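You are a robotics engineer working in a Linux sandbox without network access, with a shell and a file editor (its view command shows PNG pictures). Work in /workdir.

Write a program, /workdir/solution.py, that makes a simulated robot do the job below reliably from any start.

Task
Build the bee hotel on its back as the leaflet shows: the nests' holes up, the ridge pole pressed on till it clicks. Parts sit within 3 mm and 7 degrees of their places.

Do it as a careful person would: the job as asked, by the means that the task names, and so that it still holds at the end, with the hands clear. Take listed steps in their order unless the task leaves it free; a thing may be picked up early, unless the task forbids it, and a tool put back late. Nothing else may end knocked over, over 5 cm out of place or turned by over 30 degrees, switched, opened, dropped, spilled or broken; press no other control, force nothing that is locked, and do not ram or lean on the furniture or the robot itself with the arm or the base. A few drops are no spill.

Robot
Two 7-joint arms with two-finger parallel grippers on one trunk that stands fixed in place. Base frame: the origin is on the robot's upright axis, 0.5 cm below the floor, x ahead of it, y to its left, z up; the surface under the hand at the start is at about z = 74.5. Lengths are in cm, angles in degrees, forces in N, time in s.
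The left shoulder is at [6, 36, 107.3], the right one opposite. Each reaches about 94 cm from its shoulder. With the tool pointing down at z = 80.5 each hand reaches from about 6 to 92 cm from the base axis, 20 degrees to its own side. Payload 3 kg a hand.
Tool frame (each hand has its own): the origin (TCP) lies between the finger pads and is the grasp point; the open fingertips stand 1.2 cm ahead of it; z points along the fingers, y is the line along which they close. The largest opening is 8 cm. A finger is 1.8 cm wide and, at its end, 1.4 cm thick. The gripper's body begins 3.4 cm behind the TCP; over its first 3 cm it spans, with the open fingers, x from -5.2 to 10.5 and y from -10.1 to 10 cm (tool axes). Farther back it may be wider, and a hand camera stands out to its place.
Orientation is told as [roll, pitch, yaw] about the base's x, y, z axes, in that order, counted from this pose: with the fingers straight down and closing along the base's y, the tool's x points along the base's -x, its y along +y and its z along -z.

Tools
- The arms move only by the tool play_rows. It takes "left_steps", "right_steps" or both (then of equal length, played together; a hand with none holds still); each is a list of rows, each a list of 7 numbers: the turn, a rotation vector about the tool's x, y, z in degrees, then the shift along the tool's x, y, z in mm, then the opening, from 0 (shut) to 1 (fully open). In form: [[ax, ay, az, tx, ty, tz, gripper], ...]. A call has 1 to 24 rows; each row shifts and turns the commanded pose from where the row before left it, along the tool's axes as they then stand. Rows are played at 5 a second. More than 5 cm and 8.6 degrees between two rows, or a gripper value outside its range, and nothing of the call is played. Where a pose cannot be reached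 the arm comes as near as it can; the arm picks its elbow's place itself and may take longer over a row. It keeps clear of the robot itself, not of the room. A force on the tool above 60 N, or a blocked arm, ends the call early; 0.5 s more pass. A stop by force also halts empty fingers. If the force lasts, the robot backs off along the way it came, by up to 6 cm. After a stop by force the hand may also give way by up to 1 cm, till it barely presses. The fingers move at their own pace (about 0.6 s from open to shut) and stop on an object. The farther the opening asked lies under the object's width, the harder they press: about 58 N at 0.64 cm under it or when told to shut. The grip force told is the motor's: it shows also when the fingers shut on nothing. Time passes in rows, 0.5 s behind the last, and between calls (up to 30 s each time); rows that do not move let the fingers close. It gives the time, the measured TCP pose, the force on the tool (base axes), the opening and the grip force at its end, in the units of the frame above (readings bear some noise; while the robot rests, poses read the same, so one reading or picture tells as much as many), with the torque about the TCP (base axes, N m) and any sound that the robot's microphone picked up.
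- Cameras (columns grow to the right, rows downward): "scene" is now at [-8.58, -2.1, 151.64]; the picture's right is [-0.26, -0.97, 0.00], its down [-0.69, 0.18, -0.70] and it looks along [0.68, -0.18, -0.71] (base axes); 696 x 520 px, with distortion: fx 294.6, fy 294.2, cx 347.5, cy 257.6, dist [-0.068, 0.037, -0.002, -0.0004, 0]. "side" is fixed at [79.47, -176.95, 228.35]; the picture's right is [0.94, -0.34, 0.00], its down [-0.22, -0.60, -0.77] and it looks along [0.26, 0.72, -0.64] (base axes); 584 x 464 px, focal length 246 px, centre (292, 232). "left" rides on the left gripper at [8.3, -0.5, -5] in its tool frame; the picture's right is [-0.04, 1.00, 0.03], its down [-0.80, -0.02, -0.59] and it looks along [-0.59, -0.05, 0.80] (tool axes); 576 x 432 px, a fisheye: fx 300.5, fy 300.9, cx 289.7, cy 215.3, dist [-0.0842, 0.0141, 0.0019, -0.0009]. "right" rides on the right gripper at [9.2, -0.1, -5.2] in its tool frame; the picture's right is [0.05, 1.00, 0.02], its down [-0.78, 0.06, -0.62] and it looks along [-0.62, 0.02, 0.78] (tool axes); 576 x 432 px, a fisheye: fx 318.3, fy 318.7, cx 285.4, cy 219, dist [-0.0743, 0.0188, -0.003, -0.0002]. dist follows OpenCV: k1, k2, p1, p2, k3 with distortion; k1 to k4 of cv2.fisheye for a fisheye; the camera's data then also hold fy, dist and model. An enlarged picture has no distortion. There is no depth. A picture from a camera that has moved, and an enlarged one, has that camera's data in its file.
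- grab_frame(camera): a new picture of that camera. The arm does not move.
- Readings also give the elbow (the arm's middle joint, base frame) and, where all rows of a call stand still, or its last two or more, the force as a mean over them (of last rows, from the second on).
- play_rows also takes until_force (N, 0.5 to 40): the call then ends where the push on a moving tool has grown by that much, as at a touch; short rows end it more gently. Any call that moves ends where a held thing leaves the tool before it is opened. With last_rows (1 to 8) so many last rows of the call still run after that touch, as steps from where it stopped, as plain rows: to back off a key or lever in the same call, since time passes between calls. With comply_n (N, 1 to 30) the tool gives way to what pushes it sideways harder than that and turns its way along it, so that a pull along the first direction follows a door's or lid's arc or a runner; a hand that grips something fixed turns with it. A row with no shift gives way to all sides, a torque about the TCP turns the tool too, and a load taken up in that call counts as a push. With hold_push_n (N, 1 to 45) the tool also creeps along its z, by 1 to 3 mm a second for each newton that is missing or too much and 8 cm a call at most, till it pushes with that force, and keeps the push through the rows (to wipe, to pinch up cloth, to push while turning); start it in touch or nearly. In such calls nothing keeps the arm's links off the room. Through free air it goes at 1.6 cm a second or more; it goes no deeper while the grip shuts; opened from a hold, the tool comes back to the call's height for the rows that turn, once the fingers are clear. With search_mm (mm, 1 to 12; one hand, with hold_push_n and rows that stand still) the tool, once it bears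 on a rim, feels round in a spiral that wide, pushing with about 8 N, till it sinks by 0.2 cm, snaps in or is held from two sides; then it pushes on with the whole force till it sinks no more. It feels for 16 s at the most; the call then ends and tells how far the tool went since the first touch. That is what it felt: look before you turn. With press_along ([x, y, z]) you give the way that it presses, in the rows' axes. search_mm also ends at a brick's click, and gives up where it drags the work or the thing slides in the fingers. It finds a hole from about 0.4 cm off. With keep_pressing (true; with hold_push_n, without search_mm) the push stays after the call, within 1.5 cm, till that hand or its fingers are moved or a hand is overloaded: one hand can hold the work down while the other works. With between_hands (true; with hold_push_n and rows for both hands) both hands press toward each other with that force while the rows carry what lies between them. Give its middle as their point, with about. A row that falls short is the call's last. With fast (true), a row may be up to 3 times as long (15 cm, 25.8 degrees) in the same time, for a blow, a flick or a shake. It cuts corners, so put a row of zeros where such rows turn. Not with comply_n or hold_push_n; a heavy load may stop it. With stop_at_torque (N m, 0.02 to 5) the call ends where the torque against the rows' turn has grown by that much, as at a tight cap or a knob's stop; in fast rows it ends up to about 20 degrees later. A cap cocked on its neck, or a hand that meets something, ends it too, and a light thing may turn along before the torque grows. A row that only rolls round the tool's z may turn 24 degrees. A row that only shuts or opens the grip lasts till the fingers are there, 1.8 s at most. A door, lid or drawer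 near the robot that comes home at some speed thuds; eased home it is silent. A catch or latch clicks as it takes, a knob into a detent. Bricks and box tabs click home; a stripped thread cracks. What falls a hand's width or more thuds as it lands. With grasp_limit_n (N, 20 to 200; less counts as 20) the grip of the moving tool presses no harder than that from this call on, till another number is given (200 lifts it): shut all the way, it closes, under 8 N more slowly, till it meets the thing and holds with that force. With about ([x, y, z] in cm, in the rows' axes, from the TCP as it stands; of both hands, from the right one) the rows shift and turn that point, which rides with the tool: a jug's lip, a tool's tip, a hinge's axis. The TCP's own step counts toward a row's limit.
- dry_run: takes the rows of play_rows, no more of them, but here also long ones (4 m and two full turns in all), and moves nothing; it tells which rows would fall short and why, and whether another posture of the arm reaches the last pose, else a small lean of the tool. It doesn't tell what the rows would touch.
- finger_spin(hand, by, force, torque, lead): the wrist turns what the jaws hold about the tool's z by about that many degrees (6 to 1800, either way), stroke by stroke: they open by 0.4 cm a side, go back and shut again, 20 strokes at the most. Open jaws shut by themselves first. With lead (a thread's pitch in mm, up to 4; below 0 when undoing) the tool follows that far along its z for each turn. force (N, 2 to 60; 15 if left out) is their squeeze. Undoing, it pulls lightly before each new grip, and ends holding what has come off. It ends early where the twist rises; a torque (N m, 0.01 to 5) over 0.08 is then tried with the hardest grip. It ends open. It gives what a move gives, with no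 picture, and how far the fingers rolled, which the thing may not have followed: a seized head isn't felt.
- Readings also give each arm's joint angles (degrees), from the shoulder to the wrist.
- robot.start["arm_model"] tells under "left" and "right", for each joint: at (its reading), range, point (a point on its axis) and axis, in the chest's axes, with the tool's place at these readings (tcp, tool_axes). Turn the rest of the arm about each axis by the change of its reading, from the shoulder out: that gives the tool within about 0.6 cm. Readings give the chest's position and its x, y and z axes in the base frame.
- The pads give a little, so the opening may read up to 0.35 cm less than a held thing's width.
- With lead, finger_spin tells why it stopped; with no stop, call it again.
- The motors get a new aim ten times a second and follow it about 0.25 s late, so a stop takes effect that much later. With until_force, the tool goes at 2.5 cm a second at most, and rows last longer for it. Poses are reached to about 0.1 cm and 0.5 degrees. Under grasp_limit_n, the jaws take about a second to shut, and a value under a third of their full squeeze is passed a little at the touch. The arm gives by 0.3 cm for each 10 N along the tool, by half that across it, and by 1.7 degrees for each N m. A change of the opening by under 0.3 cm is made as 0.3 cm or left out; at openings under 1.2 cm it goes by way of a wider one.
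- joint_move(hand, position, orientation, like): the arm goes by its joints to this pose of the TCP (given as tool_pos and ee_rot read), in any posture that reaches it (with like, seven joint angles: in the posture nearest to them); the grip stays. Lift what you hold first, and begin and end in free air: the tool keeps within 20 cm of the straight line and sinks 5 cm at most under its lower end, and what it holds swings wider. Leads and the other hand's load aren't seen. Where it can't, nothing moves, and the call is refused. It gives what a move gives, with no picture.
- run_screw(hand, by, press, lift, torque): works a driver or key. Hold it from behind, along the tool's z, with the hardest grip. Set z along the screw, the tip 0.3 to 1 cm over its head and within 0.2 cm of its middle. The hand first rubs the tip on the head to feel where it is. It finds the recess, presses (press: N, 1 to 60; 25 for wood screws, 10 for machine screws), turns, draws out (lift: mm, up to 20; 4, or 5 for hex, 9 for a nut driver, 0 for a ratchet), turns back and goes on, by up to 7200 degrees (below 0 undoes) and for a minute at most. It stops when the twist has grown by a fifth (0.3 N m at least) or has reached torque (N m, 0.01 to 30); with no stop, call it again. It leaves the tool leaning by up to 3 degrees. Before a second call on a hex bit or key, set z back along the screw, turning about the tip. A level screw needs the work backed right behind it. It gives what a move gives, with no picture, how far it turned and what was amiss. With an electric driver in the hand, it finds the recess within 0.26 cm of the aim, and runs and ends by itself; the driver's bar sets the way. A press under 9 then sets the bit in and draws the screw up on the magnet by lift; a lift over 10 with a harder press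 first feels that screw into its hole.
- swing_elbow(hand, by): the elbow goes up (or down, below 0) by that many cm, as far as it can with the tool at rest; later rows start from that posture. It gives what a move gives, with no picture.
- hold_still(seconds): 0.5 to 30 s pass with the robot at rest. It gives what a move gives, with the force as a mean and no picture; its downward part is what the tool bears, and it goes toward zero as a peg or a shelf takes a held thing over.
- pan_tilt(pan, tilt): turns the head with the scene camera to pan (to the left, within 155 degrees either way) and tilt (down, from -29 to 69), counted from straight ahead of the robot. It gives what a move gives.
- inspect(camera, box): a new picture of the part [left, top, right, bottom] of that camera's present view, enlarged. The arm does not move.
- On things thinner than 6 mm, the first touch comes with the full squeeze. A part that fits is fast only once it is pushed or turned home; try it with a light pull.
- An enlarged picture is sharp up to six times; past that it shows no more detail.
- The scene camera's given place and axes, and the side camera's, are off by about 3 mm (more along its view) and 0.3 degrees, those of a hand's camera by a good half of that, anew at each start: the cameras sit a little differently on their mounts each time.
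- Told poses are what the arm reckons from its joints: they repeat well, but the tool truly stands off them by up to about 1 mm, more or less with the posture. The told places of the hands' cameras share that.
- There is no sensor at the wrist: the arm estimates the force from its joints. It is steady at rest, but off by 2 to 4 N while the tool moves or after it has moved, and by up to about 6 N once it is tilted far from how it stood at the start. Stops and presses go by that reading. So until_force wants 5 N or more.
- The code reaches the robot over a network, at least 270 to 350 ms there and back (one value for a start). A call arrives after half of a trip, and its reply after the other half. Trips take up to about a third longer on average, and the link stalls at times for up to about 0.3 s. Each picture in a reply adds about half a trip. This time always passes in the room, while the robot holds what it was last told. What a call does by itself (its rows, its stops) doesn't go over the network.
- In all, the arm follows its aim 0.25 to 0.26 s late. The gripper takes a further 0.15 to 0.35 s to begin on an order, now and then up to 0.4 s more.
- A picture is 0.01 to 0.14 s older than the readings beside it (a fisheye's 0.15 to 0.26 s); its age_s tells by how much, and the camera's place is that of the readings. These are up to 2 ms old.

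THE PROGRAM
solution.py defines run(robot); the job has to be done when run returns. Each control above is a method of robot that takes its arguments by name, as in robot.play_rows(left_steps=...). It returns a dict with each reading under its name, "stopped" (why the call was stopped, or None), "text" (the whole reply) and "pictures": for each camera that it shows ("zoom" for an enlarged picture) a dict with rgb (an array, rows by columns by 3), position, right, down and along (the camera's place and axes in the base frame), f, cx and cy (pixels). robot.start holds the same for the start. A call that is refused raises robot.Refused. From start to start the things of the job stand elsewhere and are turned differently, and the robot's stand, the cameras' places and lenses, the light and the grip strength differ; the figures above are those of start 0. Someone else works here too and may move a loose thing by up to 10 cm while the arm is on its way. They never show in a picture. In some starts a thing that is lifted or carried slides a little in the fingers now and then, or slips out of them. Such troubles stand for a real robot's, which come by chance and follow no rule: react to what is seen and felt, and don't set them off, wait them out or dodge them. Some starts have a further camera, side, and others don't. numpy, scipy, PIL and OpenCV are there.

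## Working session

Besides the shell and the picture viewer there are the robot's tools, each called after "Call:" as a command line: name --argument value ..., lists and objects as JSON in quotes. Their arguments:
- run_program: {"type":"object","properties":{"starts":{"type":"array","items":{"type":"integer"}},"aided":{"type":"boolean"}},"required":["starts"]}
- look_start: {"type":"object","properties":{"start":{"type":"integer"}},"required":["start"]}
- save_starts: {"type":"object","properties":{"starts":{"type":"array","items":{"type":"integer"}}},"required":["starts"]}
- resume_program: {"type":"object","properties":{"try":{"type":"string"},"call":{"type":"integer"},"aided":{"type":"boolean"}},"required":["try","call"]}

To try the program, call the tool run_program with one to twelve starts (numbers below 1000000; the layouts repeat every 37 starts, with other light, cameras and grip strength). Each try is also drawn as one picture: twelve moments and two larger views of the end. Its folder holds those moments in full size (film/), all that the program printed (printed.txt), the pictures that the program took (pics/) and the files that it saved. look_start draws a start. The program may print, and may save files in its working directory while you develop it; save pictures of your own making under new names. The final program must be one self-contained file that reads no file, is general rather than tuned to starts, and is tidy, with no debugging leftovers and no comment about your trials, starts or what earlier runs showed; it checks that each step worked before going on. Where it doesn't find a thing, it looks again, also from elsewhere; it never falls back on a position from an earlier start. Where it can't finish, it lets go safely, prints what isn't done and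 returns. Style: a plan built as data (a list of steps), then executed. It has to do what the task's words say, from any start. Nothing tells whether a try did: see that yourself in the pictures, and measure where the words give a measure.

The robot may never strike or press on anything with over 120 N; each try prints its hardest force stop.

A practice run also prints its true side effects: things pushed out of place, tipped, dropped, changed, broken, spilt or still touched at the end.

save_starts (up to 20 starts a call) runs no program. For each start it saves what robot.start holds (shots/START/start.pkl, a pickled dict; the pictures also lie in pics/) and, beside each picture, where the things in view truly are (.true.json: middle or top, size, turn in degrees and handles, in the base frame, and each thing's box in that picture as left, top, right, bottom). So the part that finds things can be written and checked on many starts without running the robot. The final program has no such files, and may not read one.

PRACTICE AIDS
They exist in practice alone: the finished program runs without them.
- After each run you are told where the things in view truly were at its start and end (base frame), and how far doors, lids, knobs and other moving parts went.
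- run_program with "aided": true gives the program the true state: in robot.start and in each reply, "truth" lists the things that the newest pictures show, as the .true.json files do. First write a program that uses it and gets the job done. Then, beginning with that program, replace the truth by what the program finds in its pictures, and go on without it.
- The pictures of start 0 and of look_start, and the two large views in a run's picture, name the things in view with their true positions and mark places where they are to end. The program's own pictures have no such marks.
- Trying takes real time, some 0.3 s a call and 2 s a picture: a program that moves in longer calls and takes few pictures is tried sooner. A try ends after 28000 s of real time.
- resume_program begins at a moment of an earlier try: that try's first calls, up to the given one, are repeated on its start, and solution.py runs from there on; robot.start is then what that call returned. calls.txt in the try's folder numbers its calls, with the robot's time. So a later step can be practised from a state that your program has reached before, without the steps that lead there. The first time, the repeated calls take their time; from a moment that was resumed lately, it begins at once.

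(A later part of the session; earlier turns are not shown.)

```bash
cd /workdir && cat src/a_geometry.py src/b_models.py
```

```text
"""Builds the bee hotel on its back, step by step as the leaflet shows.

Every part is found by fitting its model to the hand cameras' pictures.  Lengths are in cm,
angles in degrees, and a pose is a 4 x 4 matrix in the base frame unless it is named otherwise.
"""
import copy
import functools
import itertools
from collections import namedtuple

import cv2
import numpy as np
from scipy import fft, ndimage
from scipy.spatial import ConvexHull, cKDTree
from scipy.spatial.transform import Rotation

# ---------------------------------------------------------------------------- poses

X, Y, Z = np.eye(3)


def unit(v):
    v = np.asarray(v, float)
    return v / np.maximum(np.linalg.norm(v, axis=-1, keepdims=True), 1e-9)


def pose(position=(0, 0, 0), axes=np.eye(3)):
    matrix = np.eye(4)
    matrix[:3, :3], matrix[:3, 3] = axes, position
    return matrix


def turn(rotvec):
    return pose(axes=cv2.Rodrigues(np.radians(rotvec))[0])


def flat_pose(x, y, z, yaw=0.0):
    return pose((x, y, z)) @ turn(Z * yaw)


def inverse(matrix):
    return pose(-matrix[:3, :3].T @ matrix[:3, 3], matrix[:3, :3].T)


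def apply(matrix, points):
    return np.asarray(points, float) @ matrix[:3, :3].T + matrix[:3, 3]


def shifted(matrix, by):
    return pose(by) @ matrix


def scaled(matrix, factor):
    return pose(matrix[:3, 3] * factor, matrix[:3, :3])


def turn_between(a, b):
    """The rotation vector from pose a to pose b, in a's axes."""
    return Rotation.from_matrix(a[:3, :3].T @ b[:3, :3]).as_rotvec(degrees=True)


def angle_between(a, b):
    return np.degrees(np.arccos(np.clip((np.sum(a[:3, :3] * b[:3, :3]) - 1) / 2, -1, 1)))


def gap(a, b):
    return np.linalg.norm(a[:3, 3] - b[:3, 3])


def heading(v):
    return np.degrees(np.arctan2(v[1], v[0]))


def wrap(angle, period=360.0):
    return (angle + period / 2) % period - period / 2


def ring(radius, count, centre=(0, 0), start=0.0):
    angles = np.radians(start + 360 * np.arange(count) / count)
    return np.add(centre, radius * np.c_[np.cos(angles), np.sin(angles)])


def stack(*layers):
    """The corners of a solid, from (outline, height) pairs."""
    return np.vstack([np.c_[outline, np.full(len(outline), z)] for outline, z in layers])


def box(x, y, z):
    return np.array(list(itertools.product(x, y, z)), float)


def rectangle(half_x, half_y, centre=(0, 0)):
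    return np.add(centre, [(-half_x, -half_y), (half_x, -half_y), (half_x, half_y), (-half_x, half_y)])


def along(a, b, spacing):
    count = max(1, int(round(np.linalg.norm(b - a) / spacing)))
    return a + (b - a) * ((np.arange(count) + 0.5) / count)[:, None]


# ---------------------------------------------------------------------------- the kit's parts
# Sizes are for a kit of scale 1; the scale of the kit at hand is measured.  A part's origin is
# the middle of its underside.  The shell's is under the middle of its box, with y to the ridge.

FLOOR, RIM, PEG_TOP = 1.4, 5.8, 4.0
OUTER, INNER, GROOVE = 8.1, 6.9, 7.31
PITCH, SLOT = 4.8, 0.66
DIVIDER = (14.5, 0.6, 4.4)
NEST = (3.96, 3.96, 6.4)
NEST_TIPS = (0, 0, NEST[2] - 1.8)
GABLE = (14.4, 4.1, 4.4)
ROOF = (11.0, 1.4, 7.5)
POLE = (2.2, 2.2, 8.3)
GABLE_PEG, GABLE_BORE = (2.6, 9.42), -0.81
ROOF_MIDDLE, ROOF_BORE, ROOF_SLOPE = (5.845, 10.46), 3.2, 32.0
RIDGE_PEG, POLE_BORE = 13.74, 0.42
PLATE_TIP, EAVE = 15.11, 10.9
RACK_FLOOR, RACK_TOP = 0.8, 2.4
LEAFLET = (14.5, 42.0, 27.0)


# A way to stand or lie on the table: the outline that then shows from above, its height, and where to grip.
Rest = namedtuple("Rest", "pose outline height period clamps")
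# A place to grip a part: the point between the fingertips, the heading of the jaws' line, and the width.
# One that costs ROUGH or more serves only to fetch the part to a better place; where the jaws stand
# askew (a rotation vector), the part swings round by that much as they shut.
Clamp = namedtuple("Clamp", "tips yaw width cost askew", defaults=[0.0, np.zeros(3)])
ROUGH = 4.0


def askew(clamps, axis, angles):
    return [clamp._replace(width=clamp.width + angle / 18, cost=ROUGH + angle / 30, askew=axis * angle * way)
            for clamp in clamps for angle in angles for way in (-1, 1)]


def border(polygon):
    """Points round a counter-clockwise polygon, each with the normal that points inward."""
    return np.array([(point, unit(b - a)[::-1] * (-1, 1))
                     for a, b in zip(polygon, np.roll(polygon, -1, axis=0)) for point in along(a, b, 0.25)])


class Shape:
    """A union of convex solids, with the edges a camera can see of it and points on its skin."""

    def __init__(self, size, colour, period, clamps=()):
        self.size, self.colour, self.period, self.clamps = np.array(size), colour, period, list(clamps)
        self.solids, self.corners = [], np.zeros((0, 3))
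        self.edges = np.zeros((0, 4, 3))    # point, direction, and each side's normal times its width
        self.outline = np.zeros((0, 2, 2))  # the top face's border: point, and normal into the face
        self.skin = np.zeros((0, 3))
        self.mouths = np.zeros((0, 3))      # of the holes that tell one end from the other
        self.lying, self.twists = [], (0,)

    @property
    def upright(self):
        return Rest(np.eye(4), self.outline, self.size[2], self.period, self.clamps)

    @property
    def rests(self):
        return [self.upright, *self.lying]

    def add_solid(self, corners, shown=lambda points, directions: True, spacing=0.5):
        planes = ConvexHull(corners).equations
        planes = planes[np.unique(planes.round(3) + 0.0, axis=0, return_index=True)[1]]
        on = np.abs(corners @ planes[:, :3].T + planes[:, 3]) < 2e-3
        edges = []
        for i, j in itertools.combinations(range(len(planes)), 2):
            ends = corners[on[:, i] & on[:, j]]
            if len(ends) == 2:
                way = unit(ends[1] - ends[0])
                sides = [planes[k, :3] * np.linalg.norm(np.cross(corners[on[:, k]] - ends[0], way), axis=1).max()
                         for k in (i, j)]
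                edges += [(point, way, *sides) for point in along(*ends, 0.35)]
        edges = np.array(edges)
        edges = edges[shown(edges[:, 0], edges[:, 1]) & (self.depth(edges[:, 0]) > 0.01)]
        apart = (self.edges[:, 0] @ planes[:, :3].T + planes[:, 3]).max(axis=1) > 0.01
        self.edges = np.vstack([self.edges[apart], edges])
        grid = box(*(np.linspace(a, b, int((b - a) / spacing) + 2) for a, b in zip(corners.min(0), corners.max(0))))
        depths = grid @ planes[:, :3].T + planes[:, 3]
        skin = (grid - depths.max(1)[:, None] * planes[depths.argmax(1), :3])[np.abs(depths.max(1)) < spacing / 2]
        skin = skin[(skin @ planes[:, :3].T + planes[:, 3]).max(axis=1) < 0.02]
        self.skin = np.vstack([self.skin, skin, corners])
        self.solids.append(planes)
        self.corners = np.vstack([self.corners, corners])

    def add_border(self, polygon, hole=False, drawn=True):
        """A border of the top face, counter-clockwise; drawn if it is not an edge of a solid already."""
        self.outline = np.vstack([self.outline, border(polygon) * [[1], [-1 if hole else 1]]])
        for point, (x, y) in border(polygon) if drawn else ():
            self.add_mark((*point, self.size[2]), (y, -x, 0), Z)

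    def set_lying(self, tipped, twists=(0,), rounded=False):
        """How the part lies: turned by tipped, with its length along x, and by any of the twists about its own axis."""
        corners = apply(tipped, self.corners)
        low, high = corners.min(axis=0), corners.max(axis=0)
        shift = -np.r_[(low + high)[:2] / 2, low[2]]
        flat = (corners + shift)[:, :2].round(2)
        length, width, height = high - low
        tips = max(0.15, height / 2 - 1.1)
        clamps = [Clamp((x * length, 0, tips), 90, width) for x in (0, -0.25, 0.25)]
        ends = [Clamp((x * length, 0, tips), 90, width) for x in (0, -0.33, 0.33)]
        clamps += askew(ends, Z, [angle for angle in (15, 30, 45) if width + angle / 10 < 7])
        self.twists = twists
        self.lying = [Rest(pose(shift) @ tipped @ turn(Z * twist), border(flat[ConvexHull(flat).vertices]),
                           height / (2 if rounded else 1), 180, clamps) for twist in twists]

    def add_hole(self, centre, radius):
        self.add_border(ring(radius / np.cos(np.pi / 8), 8, centre), hole=True)
        self.mouths = np.vstack([self.mouths, (*centre, self.size[2])])

    def add_mark(self, point, direction, facing):
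        """An edge that shows whenever the surface that bears it faces the camera."""
        self.edges = np.vstack([self.edges, [(point, direction, facing, np.zeros(3))]])

    def depth(self, points):
        """Roughly how far the points lie outside the shape."""
        depths = [(points @ planes[:, :3].T + planes[:, 3]).max(axis=1) for planes in self.solids]
        return np.min(depths, axis=0) if depths else np.ones(len(points))


def upright_only(points, directions):
    return np.abs(directions[:, 2]) > 0.99


def make_shell():
    shape = Shape((2 * OUTER, 2 * OUTER, RIM), "wood", 90)
    eave = PLATE_TIP - EAVE * np.tan(np.radians(ROOF_SLOPE))
    plate = [(0, PLATE_TIP), (EAVE, eave), (-EAVE, eave), (EAVE - 0.75, eave - 1.3), (0.75 - EAVE, eave - 1.3)]
    shape.add_solid(stack((plate, 0), (plate, FLOOR)), lambda p, d: p[:, 2] > 0.1)
    shape.add_solid(box((-OUTER, OUTER), (-OUTER, OUTER), (0, FLOOR)), lambda p, d: p[:, 2] > 0.1)
    for quarter in range(4):
        side = turn(Z * 90 * quarter)
        shape.add_solid(apply(side, box((-OUTER, OUTER), (GROOVE, OUTER), (FLOOR, RIM))))
        for span in between_slots(GROOVE):
            shape.add_solid(apply(side, box(span, (INNER, GROOVE), (FLOOR, RIM))),
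                            lambda p, d: np.abs(p[:, :2]).max(axis=1) < INNER + 0.01)
        shape.clamps += [Clamp(apply(side, ((INNER + OUTER) / 2, y, RIM - 2)), 90 * quarter, OUTER - INNER, bool(y))
                         for y in (0, -PITCH, PITCH)]
    bores = [apply(roof_seat(side), [(x, 0, 0)])[0, :2] for side in (-1, 1) for x in (-ROOF_BORE, ROOF_BORE)]
    for peg in [(0, RIDGE_PEG), GABLE_PEG, (-GABLE_PEG[0], GABLE_PEG[1]), *bores]:
        shape.add_solid(stack((ring(0.31, 8, peg), FLOOR), (ring(0.31, 8, peg), PEG_TOP - 0.15)), upright_only)
    shape.add_border(rectangle(OUTER, OUTER), drawn=False)
    shape.add_border(rectangle(INNER, INNER), hole=True, drawn=False)
    return shape


def between_slots(end):
    near, far = (PITCH - SLOT) / 2, (PITCH + SLOT) / 2
    return (-end, -far), (-near, near), (far, end)


def board_clamps(size, aside):
    return [Clamp((x, 0, size[2] - bite), 90, size[1], 2 * bool(x) + 1.9 - bite) for x in (0, -aside, aside) for bite in (1.9, 1.0)]


def make_divider(colour, slots_up):
    shape = Shape(DIVIDER, colour, 180, board_clamps(DIVIDER, PITCH))
    end, half, height = DIVIDER[0] / 2, DIVIDER[1] / 2, DIVIDER[2]
    middle = height / 2
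    profiles = [[(0.1 - end, 0), (end - 0.1, 0), (end, 0.35), (-end, 0.35), (end, middle), (-end, middle)]]
    profiles += [[(a, middle), (b, middle), (a, height - 0.4), (b, height - 0.4), (a + 0.15, height), (b - 0.15, height)]
                 for a, b in between_slots(end)]
    for profile in profiles:
        shape.add_solid(np.array([(x, y, z if slots_up else height - z) for x, z in profile for y in (-half, half)]))
    shape.add_border(rectangle(end - 0.1, half), drawn=False)
    shape.mouths = box((-PITCH / 2, PITCH / 2), [0], [height - 0.6 if slots_up else 0.6])
    shape.set_lying(turn(X * 90))
    return shape


def make_block():
    shape = Shape(NEST, "red", 180, [Clamp(NEST_TIPS, yaw, 4.0) for yaw in (0, 90)])
    shape.clamps += askew(shape.clamps, Z, [20])
    body, face = rectangle(2.01, 2.01), rectangle(1.91, 1.91)
    shape.add_solid(stack((face, 0), (body, 0.11), (body, NEST[2] - 0.11), (face, NEST[2])))
    shape.add_border(rectangle(1.97, 1.97), drawn=False)
    for x in (-0.9, 0.9):
        shape.add_border(rectangle(0.245, 1.3, (x, 0)), hole=True)
    shape.mouths = box((-0.9, 0.9), (-0.3, 0.3), [NEST[2]])
    shape.set_lying(turn(Y * 90), (0, 90))
    return shape


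def make_canes():
    shape = Shape(NEST, "straw", 60, [Clamp(NEST_TIPS, yaw, 3.9) for yaw in range(15, 180, 30)])
    body = ring(NEST[0] / 2, 12)
    shape.add_solid(stack((body, 0), (body, NEST[2])), upright_only)
    for centre in [(0, 0), *ring(0.795, 6), *ring(1.56, 12)]:
        shape.add_hole(centre, 0.22)
    for x, y in body:
        shape.add_mark((x, y, 0), unit((-y, x, 0)), unit((x, y, -0.4)))
    shape.set_lying(turn(Y * 90) @ turn(Z * 15), (0, 30), rounded=True)
    return shape


def make_log():
    shape = Shape(NEST, "wood", 60, [Clamp(NEST_TIPS, yaw, 3.9) for yaw in range(15, 180, 30)])
    body, face = ring(1.96, 24), ring(1.81, 24)
    shape.add_solid(stack((face, 0), (body, 0.13), (body, NEST[2] - 0.13), (face, NEST[2])),
                    lambda p, d: p[:, 2] < NEST[2] - 0.5)
    shape.add_border(face)
    shape.add_hole((0, 0), 0.34)
    for centre in ring(1.1, 6):
        shape.add_hole(centre, 0.26)
    shape.set_lying(turn(Y * 90), (0, 15, -15, 30), rounded=True)
    return shape


def make_gable():
    """The gable is gripped off its middle, where the inner finger finds room between two nests."""
    shape = Shape(GABLE, "yellow", 360, [Clamp((side * 2.55, -0.3, GABLE[2] - 1.2), 90 - 5 * side, 3.5) for side in (-1, 1)])
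    others = [Clamp((side * x, y, GABLE[2] - 2.2), 90 - side * skew, width, ROUGH) for side in (-1, 1)
              for x, y, skew, width in ((3.2, -0.5, 30, 3.8), (5.8, -1.2, 0, 1.7), (5.7, -1.25, 30, 2.1))]
    others.append(Clamp((0, 0, GABLE[2] - 2.2), 90, GABLE[1], ROUGH))
    shape.clamps += others + askew(others, X, (14, 25)) + askew(others, Z, [18])
    end, half = GABLE[0] / 2, GABLE[1] / 2
    face = np.array([(-end, -half), (end, -half), (end, 0.38 - half), (0.78, half), (-0.78, half), (-end, 0.38 - half)])
    shape.add_solid(stack((face, 0), (face, GABLE[2])))
    shape.add_border(face, drawn=False)
    for x, y, radius in ((-GABLE_PEG[0], GABLE_BORE, 0.32), (GABLE_PEG[0], GABLE_BORE, 0.42), (0, -0.81, 0.35),
                         (0, 0.8, 0.35), (-1.3, 0, 0.25), (1.3, 0, 0.25), (-4.21, -1.21, 0.25), (4.21, -1.21, 0.25)):
        shape.add_hole((x, y), radius)
    shape.set_lying(turn(X * 90))
    return shape


def make_roof():
    shape = Shape(ROOF, "blue", 180, board_clamps(ROOF, ROOF_BORE))
    face = rectangle(ROOF[0] / 2, ROOF[1] / 2)
    shape.add_solid(stack((face, 0), (face, ROOF[2])))
    shape.add_border(face, drawn=False)
    for x in (-ROOF_BORE, ROOF_BORE):
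        shape.add_hole((x, 0), 0.35)
    shape.set_lying(turn(X * 90))
    return shape


def make_pole():
    shape = Shape(POLE, "red", 15, [Clamp((0, 0, POLE[2] - 1.7), yaw, POLE[0]) for yaw in range(0, 180, 30)])
    body = ring(POLE[0] / 2 + 0.01, 20)
    shape.add_solid(stack((body, 0), (body, POLE[2] - 0.24), (ring(POLE[0] / 2 - 0.24, 20), POLE[2])))
    shape.add_border(body, drawn=False)
    for x, y in ring(POLE_BORE, 12):
        shape.add_mark((x, y, 0), unit((-y, x, 0)), -Z)
    shape.mouths = stack((ring(0.12, 6), 0))
    shape.set_lying(turn(Y * 90), rounded=True)
    return shape


def make_cheeks(size):
    """The piece of a rack that holds a board of this size, in the board's frame."""
    shape = Shape((0.82 * size[0], size[1] + 4.4, RACK_TOP), "wood", 180)
    for side in (-1, 1):
        across = side * (size[1] / 2 + np.array([0.1, 2.2]))
        shape.add_solid(box(shape.size[0] * np.array([-0.5, 0.5]), across, (-RACK_FLOOR, RACK_TOP - RACK_FLOOR)))
    return shape


def make_leaflet():
    """The leaflet stands like a tent, with its origin at the foot of its face."""
    shape = Shape(LEAFLET, "white", 360)
    depth, width, height = LEAFLET
    corners = [(x, y, z) for x, z in ((0, 0), (depth, height), (1.5 * depth, 0)) for y in (-width / 2, width / 2)]
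    shape.add_solid(np.array(corners), lambda p, d: p[:, 0] < depth + 0.01, spacing=1.2)
    return shape


def roof_seat(side):
    return flat_pose(side * ROOF_MIDDLE[0], ROOF_MIDDLE[1], FLOOR, -side * ROOF_SLOPE)


def make_shapes():
    return {"shell": make_shell(), "white divider": make_divider("white", True),
            "green divider": make_divider("green", False), "nest block": make_block(),
            "cane bundle": make_canes(), "drilled log": make_log(), "gable block": make_gable(),
            "roof board": make_roof(), "ridge pole": make_pole(), "leaflet": make_leaflet()}


class Thing:
    """A shape somewhere in the room."""

    def __init__(self, kind, shape, at, scale):
        self.kind, self.shape, self.at, self.scale = kind, shape, at, scale
        self.seat = None    # where it sits in the shell's frame, once it is built in
        self.rack = None    # the piece of a rack that it was found in
        self.known_way_up = at[2, 2] > 0.7

    def copy(self, at):
        return Thing(self.kind, self.shape, at, self.scale)

    def place(self, points):
        return apply(self.at, np.asarray(points) * self.scale)

    @property
    def size(self):
        return self.shape.size * self.scale

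    @property
    def middle(self):
        return self.place(Z * self.shape.size[2] / 2)

    @property
    def skin(self):
        return self.place(self.shape.skin)

    @property
    def resting(self):
        """Which of its ways to rest the thing is nearest to."""
        return int(np.argmax([rest.pose[2, :3] @ self.at[2, :3] for rest in self.shape.rests]))

    @property
    def rest(self):
        return self.shape.rests[self.resting]

    @property
    def stands(self):
        return self.resting == 0

    def depth(self, points):
        return self.shape.depth(apply(inverse(self.at), points) / self.scale)

    def hides(self, eye, points):
        """Which of the points this thing hides from the eye."""
        back = inverse(self.at)
        eye = apply(back, eye) / self.scale
        rays = apply(back, points) / self.scale - eye
        low, high = self.shape.corners.min(axis=0), self.shape.corners.max(axis=0)
        near = np.flatnonzero(pierced(np.c_[np.vstack([np.eye(3), -np.eye(3)]), np.r_[-high, low]], eye, rays))
        hidden = np.zeros(len(points), bool)
        if len(near):
            hidden[near] = np.any([pierced(planes, eye, rays[near]) for planes in self.shape.solids], axis=0)
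        return hidden


def pierced(planes, eye, rays):
    """Which of the stretches from the eye to eye + ray pass through a convex solid."""
    rates = rays @ planes[:, :3].T + 1e-12
    crossings = -(planes[:, :3] @ eye + planes[:, 3] + 0.01) / rates
    enter = np.where(rates < 0, crossings, 0).max(axis=1, initial=0)
    leave = np.where(rates > 0, crossings, 1).min(axis=1, initial=1)
    return enter < leave
```

```bash
cd /workdir && cat src/c_vision.py src/d_arm.py
```

```text
# ---------------------------------------------------------------------------- pictures

COLOURS = {
    "red": lambda r, g, b: (r > 1.75 * g) & (r > 1.5 * b),
    "green": lambda r, g, b: (g > 1.2 * r) & (g > 1.03 * b),
    "blue": lambda r, g, b: (b > 1.4 * r) & (b > 1.12 * g),
    "yellow": lambda r, g, b: (g > 1.9 * b) & (g > 0.55 * r) & (g < 1.2 * r),
    "straw": lambda r, g, b: (g > 1.2 * b) & (g > 0.6 * r) & (g < 1.25 * r),
    "wood": lambda r, g, b: (r > 1.08 * b) & (r > 0.95 * g) & (r < 2.3 * g),
    "white": lambda r, g, b: (np.minimum(np.minimum(r, g), b) > np.maximum(0.7 * np.maximum(np.maximum(r, g), b), 70)),
}

# The mix of red, green and blue in which a colour stands out as light.
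LIGHTS = {"red": (1.5, -1, 0), "green": (-0.5, 1.5, 0), "blue": (0, 0, 1), "white": (0, 0, 1),
          **dict.fromkeys(("yellow", "straw", "wood"), (0.6, 0.4, 0))}

# How far a first guess may be off: along x, y, z (cm) and about them (degrees).
STANDING = (0.25, 0.25, 0.08, 0.1, 0.1, 3.0)
LOOSELY = (0.2, 0.2, 0.2, 1.5, 1.5, 2.0)
LENS_PLAY = (0.18, 0.18, 0.35, 0.2, 0.2, 0.2)


def sample(image, pixels):
    """The image's values at pixels of any leading shape, interpolated."""
    flat = pixels.reshape(-1, 2).astype(np.float32)
    padded = np.pad(flat, ((0, -len(flat) % 1024 or 1024), (0, 0))).reshape(-1, 1024, 2)
    values = cv2.remap(image, padded, None, cv2.INTER_LINEAR, borderMode=cv2.BORDER_REPLICATE)
    return values.reshape(-1, *image.shape[2:])[:len(flat)].reshape(*pixels.shape[:-1], *image.shape[2:])


def slopes(image):
    return [cv2.Sobel(image, cv2.CV_32F, *order, scale=1 / 8) for order in ((1, 0), (0, 1))]


class View:
    """A picture from a hand's camera."""

    def __init__(self, picture, arm, tool, opening):
        self.picture, self.arm, self.tool, self.opening = picture, arm, tool, opening
        axes = Rotation.from_matrix(np.column_stack([picture[key] for key in ("right", "down", "along")]))
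        self.mount = inverse(tool) @ pose(picture["position"], axes.as_matrix())
        self.image = cv2.GaussianBlur(np.asarray(picture["rgb"], np.float32), (0, 0), 0.8)
        self.slopes = slopes(np.log(self.image + 25))
        self.grain = 3 * float(np.percentile(np.linalg.norm(self.slopes[0][::3, ::3], axis=2), 40)) + 0.008

    def moved_to(self, tool):
        """The same camera at another tool pose, to tell where things would show."""
        other = copy.copy(self)
        other.tool = tool
        return other

    @property
    def camera(self):
        return self.tool @ self.mount @ self.arm.lens_fix

    @property
    def eye(self):
        return self.camera[:3, 3]

    def project(self, points):
        data = self.picture
        local = apply(inverse(self.camera), points)
        if data.get("model") == "fisheye":
            across = np.maximum(np.hypot(local[..., 0], local[..., 1]), 1e-9)
            angle = np.minimum(np.arctan2(across, local[..., 2]), 1.45)
            factor = angle * np.polyval([*data["dist"][::-1], 1], angle ** 2) / across
        else:
            factor = 1 / np.maximum(local[..., 2], 0.1)
        return local[..., :2] * factor[..., None] * (data["f"], data.get("fy", data["f"])) + (data["cx"], data["cy"])

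    def frames(self, pixels, margin=4):
        rows, columns = self.image.shape[:2]
        inside = np.all((pixels > margin) & (pixels < (columns - 1 - margin, rows - 1 - margin)), axis=-1)
        if self.picture.get("model") == "fisheye":
            inside &= np.linalg.norm(pixels - (self.picture["cx"], self.picture["cy"]), axis=-1) < 0.97 * self.picture["f"]
        return inside

    def sees(self, points, things):
        seen, eye = self.frames(self.project(points)), self.eye
        for thing in [Hand(self.tool, self.opening), *things]:
            seen[seen] = ~thing.hides(eye, points[seen])
        return seen

    def edges(self, thing, others):
        """The edges of a thing that should show here: points, pixels, normals in the picture, weights."""
        points, directions, side_a, side_b = thing.shape.edges.transpose(1, 0, 2)
        rays = apply(inverse(thing.at), self.eye) / thing.scale - points
        per_cm = self.picture["f"] / np.sum(rays ** 2, axis=1)
        wide_a, wide_b = (np.sum(side * rays, axis=1) * per_cm for side in (side_a, side_b))
        mark = ~side_b.any(axis=1)
        crease = (np.minimum(wide_a, wide_b) > 4) & (np.sum(unit(side_a) * unit(side_b), axis=1) < 0.8)
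        shows = np.where(mark, wide_a > 3, crease | (wide_a * wide_b < 0))
        shows &= np.abs(np.sum(unit(rays) * directions, axis=1)) < 0.97
        shows[shows] = self.sees(thing.place(points[shows]), [thing, *others])
        pixels = self.project(thing.place(points[shows]))
        ways = unit(self.project(thing.place((points + 0.01 * directions)[shows])) - pixels)
        return thing.place(points[shows]), pixels, ways[:, ::-1] * (1, -1), np.where(crease[shows], 0.4, 1.0)

    def crossings(self, pixels, normals, width):
        """The edges that the picture has across each normal, by half pixels: offsets and clearness (0 to 1)."""
        steps = np.arange(-2 * width - 1, 2 * width + 2) / 2
        dx, dy = (sample(slope, pixels[:, None] + steps[:, None] * normals[:, None]) for slope in self.slopes)
        nx, ny = normals.T[:, :, None, None].astype(np.float32)
        across, sideways = (np.sum(slope ** 2, axis=2) for slope in (nx * dx + ny * dy, nx * dy - ny * dx))
        before, here, after = across[:, :-2], across[:, 1:-1], across[:, 2:]
        peak = (here >= before) & (here > after)
        offsets = steps[1:-1] + peak * (before - after) / np.minimum(before - 2 * here + after, -1e-12) / 4
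        outshone = ndimage.maximum_filter1d(here, 13, axis=1) - here
        return offsets, peak * here / (here + 6 * sideways[:, 1:-1] + 0.5 * outshone + self.grain ** 2)

    def plan_view(self, height, corner, cells, cell):
        """The picture laid flat on a level plane, and which of its cells are in sight."""
        x, y = np.meshgrid(*(corner[k] + cell * np.arange(cells[k]) for k in (0, 1)))
        points = np.dstack([x, y, np.full(x.shape, height)])
        pixels = self.project(points)
        blur = 0.4 * cell * self.picture["f"] / (self.eye[2] - height)
        return sample(cv2.GaussianBlur(self.image, (0, 0), blur), pixels), self.frames(pixels)


def nudge(step, frame):
    """The motion that shifts by step[:3] and turns by step[3:6] in a frame."""
    return frame @ pose(step[:3]) @ turn(step[3:6]) @ inverse(frame)


def levers(points, pulls, frame):
    """How the points' offsets in the picture change with a nudge in this frame."""
    return np.c_[pulls @ frame[:3, :3], np.radians(np.cross(points - frame[:3, 3], pulls) @ frame[:3, :3])]


def coarse_step(rows, clear, sigma):
    """The step that lays the most edges on the picture's, by a random search that narrows down."""
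    dice, width = np.random.default_rng(0), clear.shape[1] // 4
    steps = np.vstack([np.zeros_like(sigma), dice.normal(size=(2500, len(sigma))) * sigma * 1.2])
    for blur in np.geomspace(max(1.0, width / 9), 1.0, 5):
        kernel = np.exp(-0.5 * (np.arange(-int(5 * blur), int(5 * blur) + 1) / (2 * blur)) ** 2)
        heights = ndimage.grey_dilation(clear, structure=kernel[None] - 1)
        columns = np.clip(np.rint(2 * (steps @ rows.T + width)).astype(int), 0, 4 * width)
        scores = heights[np.arange(len(rows)), columns].mean(axis=1) - 0.002 * np.sum((steps / sigma) ** 2, axis=1)
        best = steps[np.argsort(-scores)[:30]]
        steps = np.vstack([best, np.repeat(best, 25, axis=0) + dice.normal(size=(750, len(sigma))) * sigma * 2 * blur / width])
    return best[0]


def fine_step(rows, offsets, clear, sigma, total):
    """The step that lays each edge on the nearest one in the picture, by weighted least squares."""
    spreads = np.hypot(0.5, 0.015 * np.linalg.norm(rows[:, :3], axis=1))[:, None]
    step = np.zeros_like(sigma)
    for tolerance in (4, 3, 2, 1.5, 1.5):
        weights = clear / (3 * spreads) ** 2 / (1 + ((offsets - (rows @ step)[:, None]) / (tolerance * spreads)) ** 2) ** 2
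        nearest = np.arange(len(rows)), weights.argmax(axis=1)
        step = np.linalg.solve(rows.T * weights[nearest] @ rows + np.diag(sigma ** -2),
                               rows.T @ (weights * offsets)[nearest] - total / sigma ** 2)
    return step


def fit(thing, views, others=(), play=STANDING, frame=None, scale_play=0.0, lens=False, searches=1):
    """Moves a thing till its edges lie on those in the pictures; with lens, the camera on its bracket too."""
    frame = pose(thing.middle) if frame is None else frame
    sigma = np.maximum(np.r_[play, scale_play, np.multiply(LENS_PLAY, lens)], 1e-6)
    arm = views[0].arm
    total = lens * np.r_[np.zeros(7), arm.lens_fix[:3, 3], turn_between(np.eye(4), arm.lens_fix)]
    for coarse in [True] * searches + [False] * 2:
        traced = []
        for view in views:
            points, pixels, normals, weights = view.edges(thing, others)
            pulls = np.column_stack([np.sum((view.project(points + 0.01 * axis) - pixels) * normals, axis=1) / 0.01
                                     for axis in (X, Y, Z)])
            rows = np.c_[levers(points, pulls, frame), np.sum(pulls * (points - thing.at[:3, 3]), axis=1),
                         -levers(points, pulls, view.camera)]
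            some = slice(None, None, 1 + coarse * len(points) * len(views) // 260)
            traced.append((view, rows[some], pixels[some], normals[some], weights[some]))
        rows = np.vstack([entry[1] for entry in traced])
        if len(rows) < 12:
            return
        width = int(np.clip(3 * np.percentile(np.linalg.norm(rows * sigma, axis=1), 90), 5, 90)) if coarse else 5
        offsets, clear = map(np.vstack, zip(*[view.crossings(pixels, normals, width) for view, _, pixels, normals, _ in traced]))
        clear *= np.concatenate([entry[4] for entry in traced])[:, None]
        step = coarse_step(rows, clear, sigma) if coarse else fine_step(rows, offsets, clear, sigma, total)
        total += step
        thing.at = nudge(step, frame) @ thing.at
        thing.scale *= 1 + step[6]
        if lens:
            arm.lens_fix = arm.lens_fix @ nudge(step[7:], np.eye(4))


Match = namedtuple("Match", "edges colour share")


def match(thing, view, others=()):
    """The parts of a thing's edges and of its colour that a picture bears out, and the part in sight."""
    points, pixels, normals, weights = view.edges(thing, others)
    skin = thing.skin[::max(1, len(thing.shape.skin) // 400)]
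    skin = skin[~thing.hides(view.eye, skin)]
    seen = view.sees(skin, others)
    if len(points) < 12 or seen.sum() < 8:
        return Match(0.0, 0.0, 0.0)
    offsets, clear = view.crossings(pixels, normals, 4)
    slack = np.hypot(0.9, 0.04 * view.picture["f"] / np.linalg.norm(points - view.eye, axis=1))
    found = np.any((np.abs(offsets) < slack[:, None]) & (clear > 0.4), axis=1)
    inward = np.clip((thing.middle - skin) @ thing.at[:3, :3], -0.25, 0.25) @ thing.at[:3, :3].T
    tinted = COLOURS[thing.shape.colour](*(sample(view.image, view.project((skin + inward)[seen])) + 2).T)
    return Match(np.average(found, weights=weights), tinted.mean(), seen.mean())


def spot(shape, rest, view, foot, scales, area, count):
    """Where a part that rests this way may be, by its outline: (score, pose, scale), best first."""
    points, normals = (rest.outline @ (1, 1j)).T
    radius = np.abs(points).max()
    cell = 0.12 if radius < 3 else 0.2 if radius < 8 else 0.3
    cells = [fft.next_fast_len(int(length / cell)) for length in area[1] - area[0]]
    image, seen = view.plan_view(foot + rest.height * np.mean(scales), area[0], cells, cell)
    dx, dy = slopes(np.log(np.maximum(image @ np.float32(LIGHTS[shape.colour]), 0) + 12))
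    tint = cv2.dilate(COLOURS[shape.colour](*(image + 2).transpose(2, 0, 1)).astype(np.uint8), np.ones((5, 5)))
    # Bark may be lighter or darker than the table, and squaring a slope drops its sign.
    power, faint = (2, 0.012) if shape.colour == "wood" and rest.pose[2, 2] < 0.5 else (1, 0.05)
    spectrum = fft.fft2((((dx + 1j * dy) / (np.hypot(dx, dy) + faint)) ** power * seen * tint).astype(np.complex64))
    best, choice = np.zeros(image.shape[:2], np.float32), np.zeros(image.shape[:2], int)
    trials = list(itertools.product(scales, np.arange(0, rest.period, np.degrees(1.6 * cell / radius))))
    for index, (scale, yaw) in enumerate(trials):
        spin = np.exp(1j * np.radians(yaw))
        at = np.round(points * spin * scale / cell)
        template = np.zeros(spectrum.shape, np.complex64)
        np.add.at(template, (at.imag.astype(int), at.real.astype(int)), (normals * spin) ** power / len(points))
        score = fft.ifft2(spectrum * fft.fft2(template).conj()).real
        choice[score > best] = index
        best = np.maximum(best, score)
    spots = []
    while len(spots) < count and best.max() > 0.3:
        row, column = np.unravel_index(best.argmax(), best.shape)
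        scale, yaw = trials[choice[row, column]]
        at = flat_pose(*(area[0] + cell * np.array([column, row])), foot, yaw) @ scaled(rest.pose, scale)
        spots.append((best[row, column], at, scale))
        taken = points * np.exp(1j * np.radians(yaw)) / cell + complex(column, row)
        cv2.fillConvexPoly(best, cv2.convexHull(np.c_[taken.real, taken.imag].astype(np.int32)), 0)
    return spots


# ---------------------------------------------------------------------------- the arms

POINTING_DOWN = np.diag([-1.0, 1.0, -1.0, 1.0])
FINGERTIP = 1.2
FULL_OPENING = 8.0
FLANGE, WRIST_OFFSET, WRIST_RADIUS = 20.7, 8.8, 6.5
FULL_STRETCH, EASY_STRETCH, LEAST_STRETCH = 71.6, 68.5, 27.0
ROLL_RANGE = 150


class Setback(Exception):
    """Something did not go as planned, and may go better from a fresh look."""

    def __init__(self, words, thing=None):
        super().__init__(words)
        self.thing = thing


class Lost(Setback):
    """A thing is not where it was last known to be."""


@functools.lru_cache(maxsize=64)
def hand_boxes(opening):
    """The fingers, the hand's body and the wrist as (low corner, high corner) in the tool frame."""
    half = opening / 2
    finger = [((-0.9, half, -0.55), (0.9, half + 1.4, FINGERTIP)),
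              ((-1.0, half + 0.3, -1.3), (1.0, half + 1.95, -0.55)),
              ((-1.1, half + 0.8, -3.4), (1.1, half + 2.65, -1.3))]
    other = [((low[0], -high[1], low[2]), (high[0], -low[1], high[2])) for low, high in finger]
    body = [((-2.3, -10.2, -10.5), (2.3, 10.2, -3.4)), ((-5.3, -2.0, -7.5), (-2.3, 2.0, -3.6)),
            ((2.3, -2.6, -10.0), (11.2, 2.6, -3.0)), ((-5.5, -5.5, -26.0), (5.5, 5.5, -10.0))]
    return np.array(finger + other + body)


class Hand:
    """The hand as something that hides things from its own camera."""

    def __init__(self, tool, opening):
        self.tool, self.opening = tool, opening

    def hides(self, eye, points):
        eye = apply(inverse(self.tool), eye)
        rays = apply(inverse(self.tool), points) - eye
        sides = np.vstack([np.eye(3), -np.eye(3)])
        return np.any([pierced(np.c_[sides, np.r_[-high, low] - np.tile((0.15, 0.02, 0.15), 2)], eye, rays)
                       for low, high in hand_boxes(self.opening)[:7]], axis=0)


def lean_of(tool):
    """The rotation vector that tips a tool from straight down to where it points."""
    return unit(np.cross(-Z, tool[:3, 2])) * np.degrees(np.arccos(np.clip(-tool[2, 2], -1, 1)))


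def tool_pose(position, yaw=0.0, lean=(0, 0, 0)):
    return pose(position) @ turn(lean) @ turn(Z * yaw) @ POINTING_DOWN


class Arm:
    def __init__(self, robot, side):
        self.robot, self.side, self.sign = robot, side, 1 if side == "left" else -1
        self.reply = robot.start
        self.shoulder = np.add(robot.start["chest position"], (6, 36 * self.sign, 0))
        self.asked = FULL_OPENING
        self.lens_fix = np.eye(4)
        self.load, self.grip = None, None    # the thing held, and how
        self.gauged, self.heard_click = False, False
        self.mishaps = []                    # poses that did not work out
        self.sight = self.look()

    def read(self, name):
        return np.array(self.reply[f"{self.side}_{name}"], float)

    @property
    def opening(self):
        return float(self.read("opening"))

    @property
    def tool(self):
        axes = Rotation.from_euler("xyz", self.read("ee_rot"), degrees=True).as_matrix()
        return pose(self.read("tool_pos"), axes) @ POINTING_DOWN

    def outward(self, point):
        return unit((point - self.shoulder) * (1, 1, 0))

    def wrist(self, tool):
        way, out = tool[:3, 2], self.outward(tool[:3, 3])
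        return tool[:3, 3] - FLANGE * way - WRIST_OFFSET * unit(out - out @ way * way)

    def stretch(self, tool):
        return np.linalg.norm(self.wrist(tool) - self.shoulder)

    def roll(self, tool):
        """The hand's turn about its own axis, from the middle of its range."""
        yaw = heading(-(turn(-lean_of(tool)) @ tool)[:3, 0])
        return wrap(yaw - heading(self.outward(tool[:3, 3])) + 45 * self.sign)

    def reaches(self, tool, stretch=FULL_STRETCH):
        return LEAST_STRETCH < self.stretch(tool) < stretch and abs(self.roll(tool)) < ROLL_RANGE

    def bad_luck(self, tool):
        return sum(3.0 for other in self.mishaps if gap(tool, other) < 10 and angle_between(tool, other) < 10)

    def between(self, start, end, stride=4.0, swing=7.5):
        """Poses that lead from one pose to another, the way round that the wrist can turn."""
        first, last = (np.r_[tool[:3, 3], self.roll(tool) + heading(self.outward(tool[:3, 3])) - 45 * self.sign,
                             lean_of(tool)] for tool in (start, end))
        change = last - first
        count = int(max(np.linalg.norm(change[:3]) / stride, (abs(change[3]) + np.linalg.norm(change[4:])) / swing)) + 1
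        return [tool_pose(v[:3], v[3], v[4:]) for v in np.linspace(first, last, count + 1)[1:]]

    def rows(self, waypoints, **pace):
        poses = [self.tool]
        for waypoint in waypoints:
            poses += self.between(poses[-1], waypoint, **pace)
        return [[*turn_between(a, b).tolist(), *(10 * (inverse(a) @ b)[:3, 3]).tolist(), self.asked / FULL_OPENING]
                for a, b in zip(poses, poses[1:])]

    def play(self, rows, **options):
        """Plays the rows and lets the arm come to rest; tells whether all of them ran."""
        rows = rows + [[0.0] * 6 + [self.asked / FULL_OPENING]] * 2
        for first in range(0, len(rows), 24):
            self.reply = self.robot.play_rows(**{f"{self.side}_steps": rows[first:first + 24]}, **options)
            self.heard_click |= any(sound in str(self.reply.get("heard")) for sound in ("click", "snap"))
            if self.load:
                self.follow_load()
            if self.reply["stopped"]:
                return False
        return True

    def follow_load(self):
        load = self.load
        load.at = self.tool @ self.grip.hold
        if "left the tool" in str(self.reply["stopped"]) or self.opening < 0.3 * self.grip.clamp.width:
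            self.load = None
            raise Lost(f"the {load.kind} slipped out of the fingers", load)

    def move(self, *waypoints, stride=4.0):
        """Moves through free air."""
        for way in (waypoints, waypoints[-1:]):
            if not self.play(self.rows(way, stride=stride)):
                raise Setback(f"the {self.side} arm was stopped: {self.reply['stopped']}")
            if gap(self.tool, way[-1]) < 0.6 and angle_between(self.tool, way[-1]) < 3:
                return
            if gap(self.tool, way[-1]) > 5:
                break
        raise Setback(f"the {self.side} arm fell short")

    def unwind(self, goal):
        """Goes by the joints to a pose that points down, in the posture that the arm started in."""
        self.reply = self.robot.joint_move(hand=self.side, position=goal[:3, 3].tolist(), orientation=[0, 0, float(heading(-goal[:3, 0]))],
                                           like=list(self.robot.start[f"{self.side}_joint angles"]))
        self.play([])

    def settle(self, goal, within=0.07):
        """Moves a short way, and makes up for the play in the joints."""
        for _ in range(3):
            if gap(self.tool, goal) > within or angle_between(self.tool, goal) > 6 * within:
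                self.move(goal, stride=1.0)

    def feel(self, *waypoints, force=8.0, stride=0.5):
        """Moves till the tool meets something; tells whether it got there untouched."""
        return self.play(self.rows(waypoints, stride=stride), until_force=force)

    def rise(self, by):
        self.move(shifted(self.tool, Z * by), stride=1.0)

    def push_down(self, force, **options):
        still = [[0.0] * 6 + [self.asked / FULL_OPENING]] * 5
        self.play(still, hold_push_n=force, press_along=(-self.tool[2, :3]).tolist(), **options)

    def can_go(self, *waypoints):
        """Whether the robot itself finds these poses within reach."""
        rows = self.rows(waypoints, stride=25, swing=45)
        return len(rows) > 24 or "fall short" not in self.robot.dry_run(**{f"{self.side}_steps": rows})["text"]

    def open_to(self, opening):
        self.asked = float(np.clip(opening, 0, FULL_OPENING))
        self.play([])

    def look(self, points=None):
        """A picture from where the hand is: the whole view, or an enlargement round these points."""
        if points is None:
            picture = self.robot.grab_frame(camera=self.side)["pictures"][self.side]
        else:
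            pixels = self.sight.moved_to(self.tool).project(points)
            size = np.array(self.sight.image.shape[1::-1])
            half = np.clip(np.ptp(pixels, axis=0).max() / 2 + 8, 50, 180)
            middle = np.clip((pixels.min(axis=0) + pixels.max(axis=0)) / 2, half, size - 1 - half)
            window = np.r_[middle - half, middle + half].round().astype(int).tolist()
            picture = self.robot.inspect(camera=self.side, box=window)["pictures"]["zoom"]
        return View(picture, self, self.tool, self.opening)

    def aimed_at(self, point, distance, yaw, slant):
        """The tool pose from which the point shows clear of the fingers, seen so far off the vertical."""
        tool = tool_pose(point, yaw, (24 - slant) * turn(Z * yaw)[:3, 1])
        return tool @ pose(-self.sight.mount[:3, 3] - distance * turn(Y * -24)[:3, 2])
```

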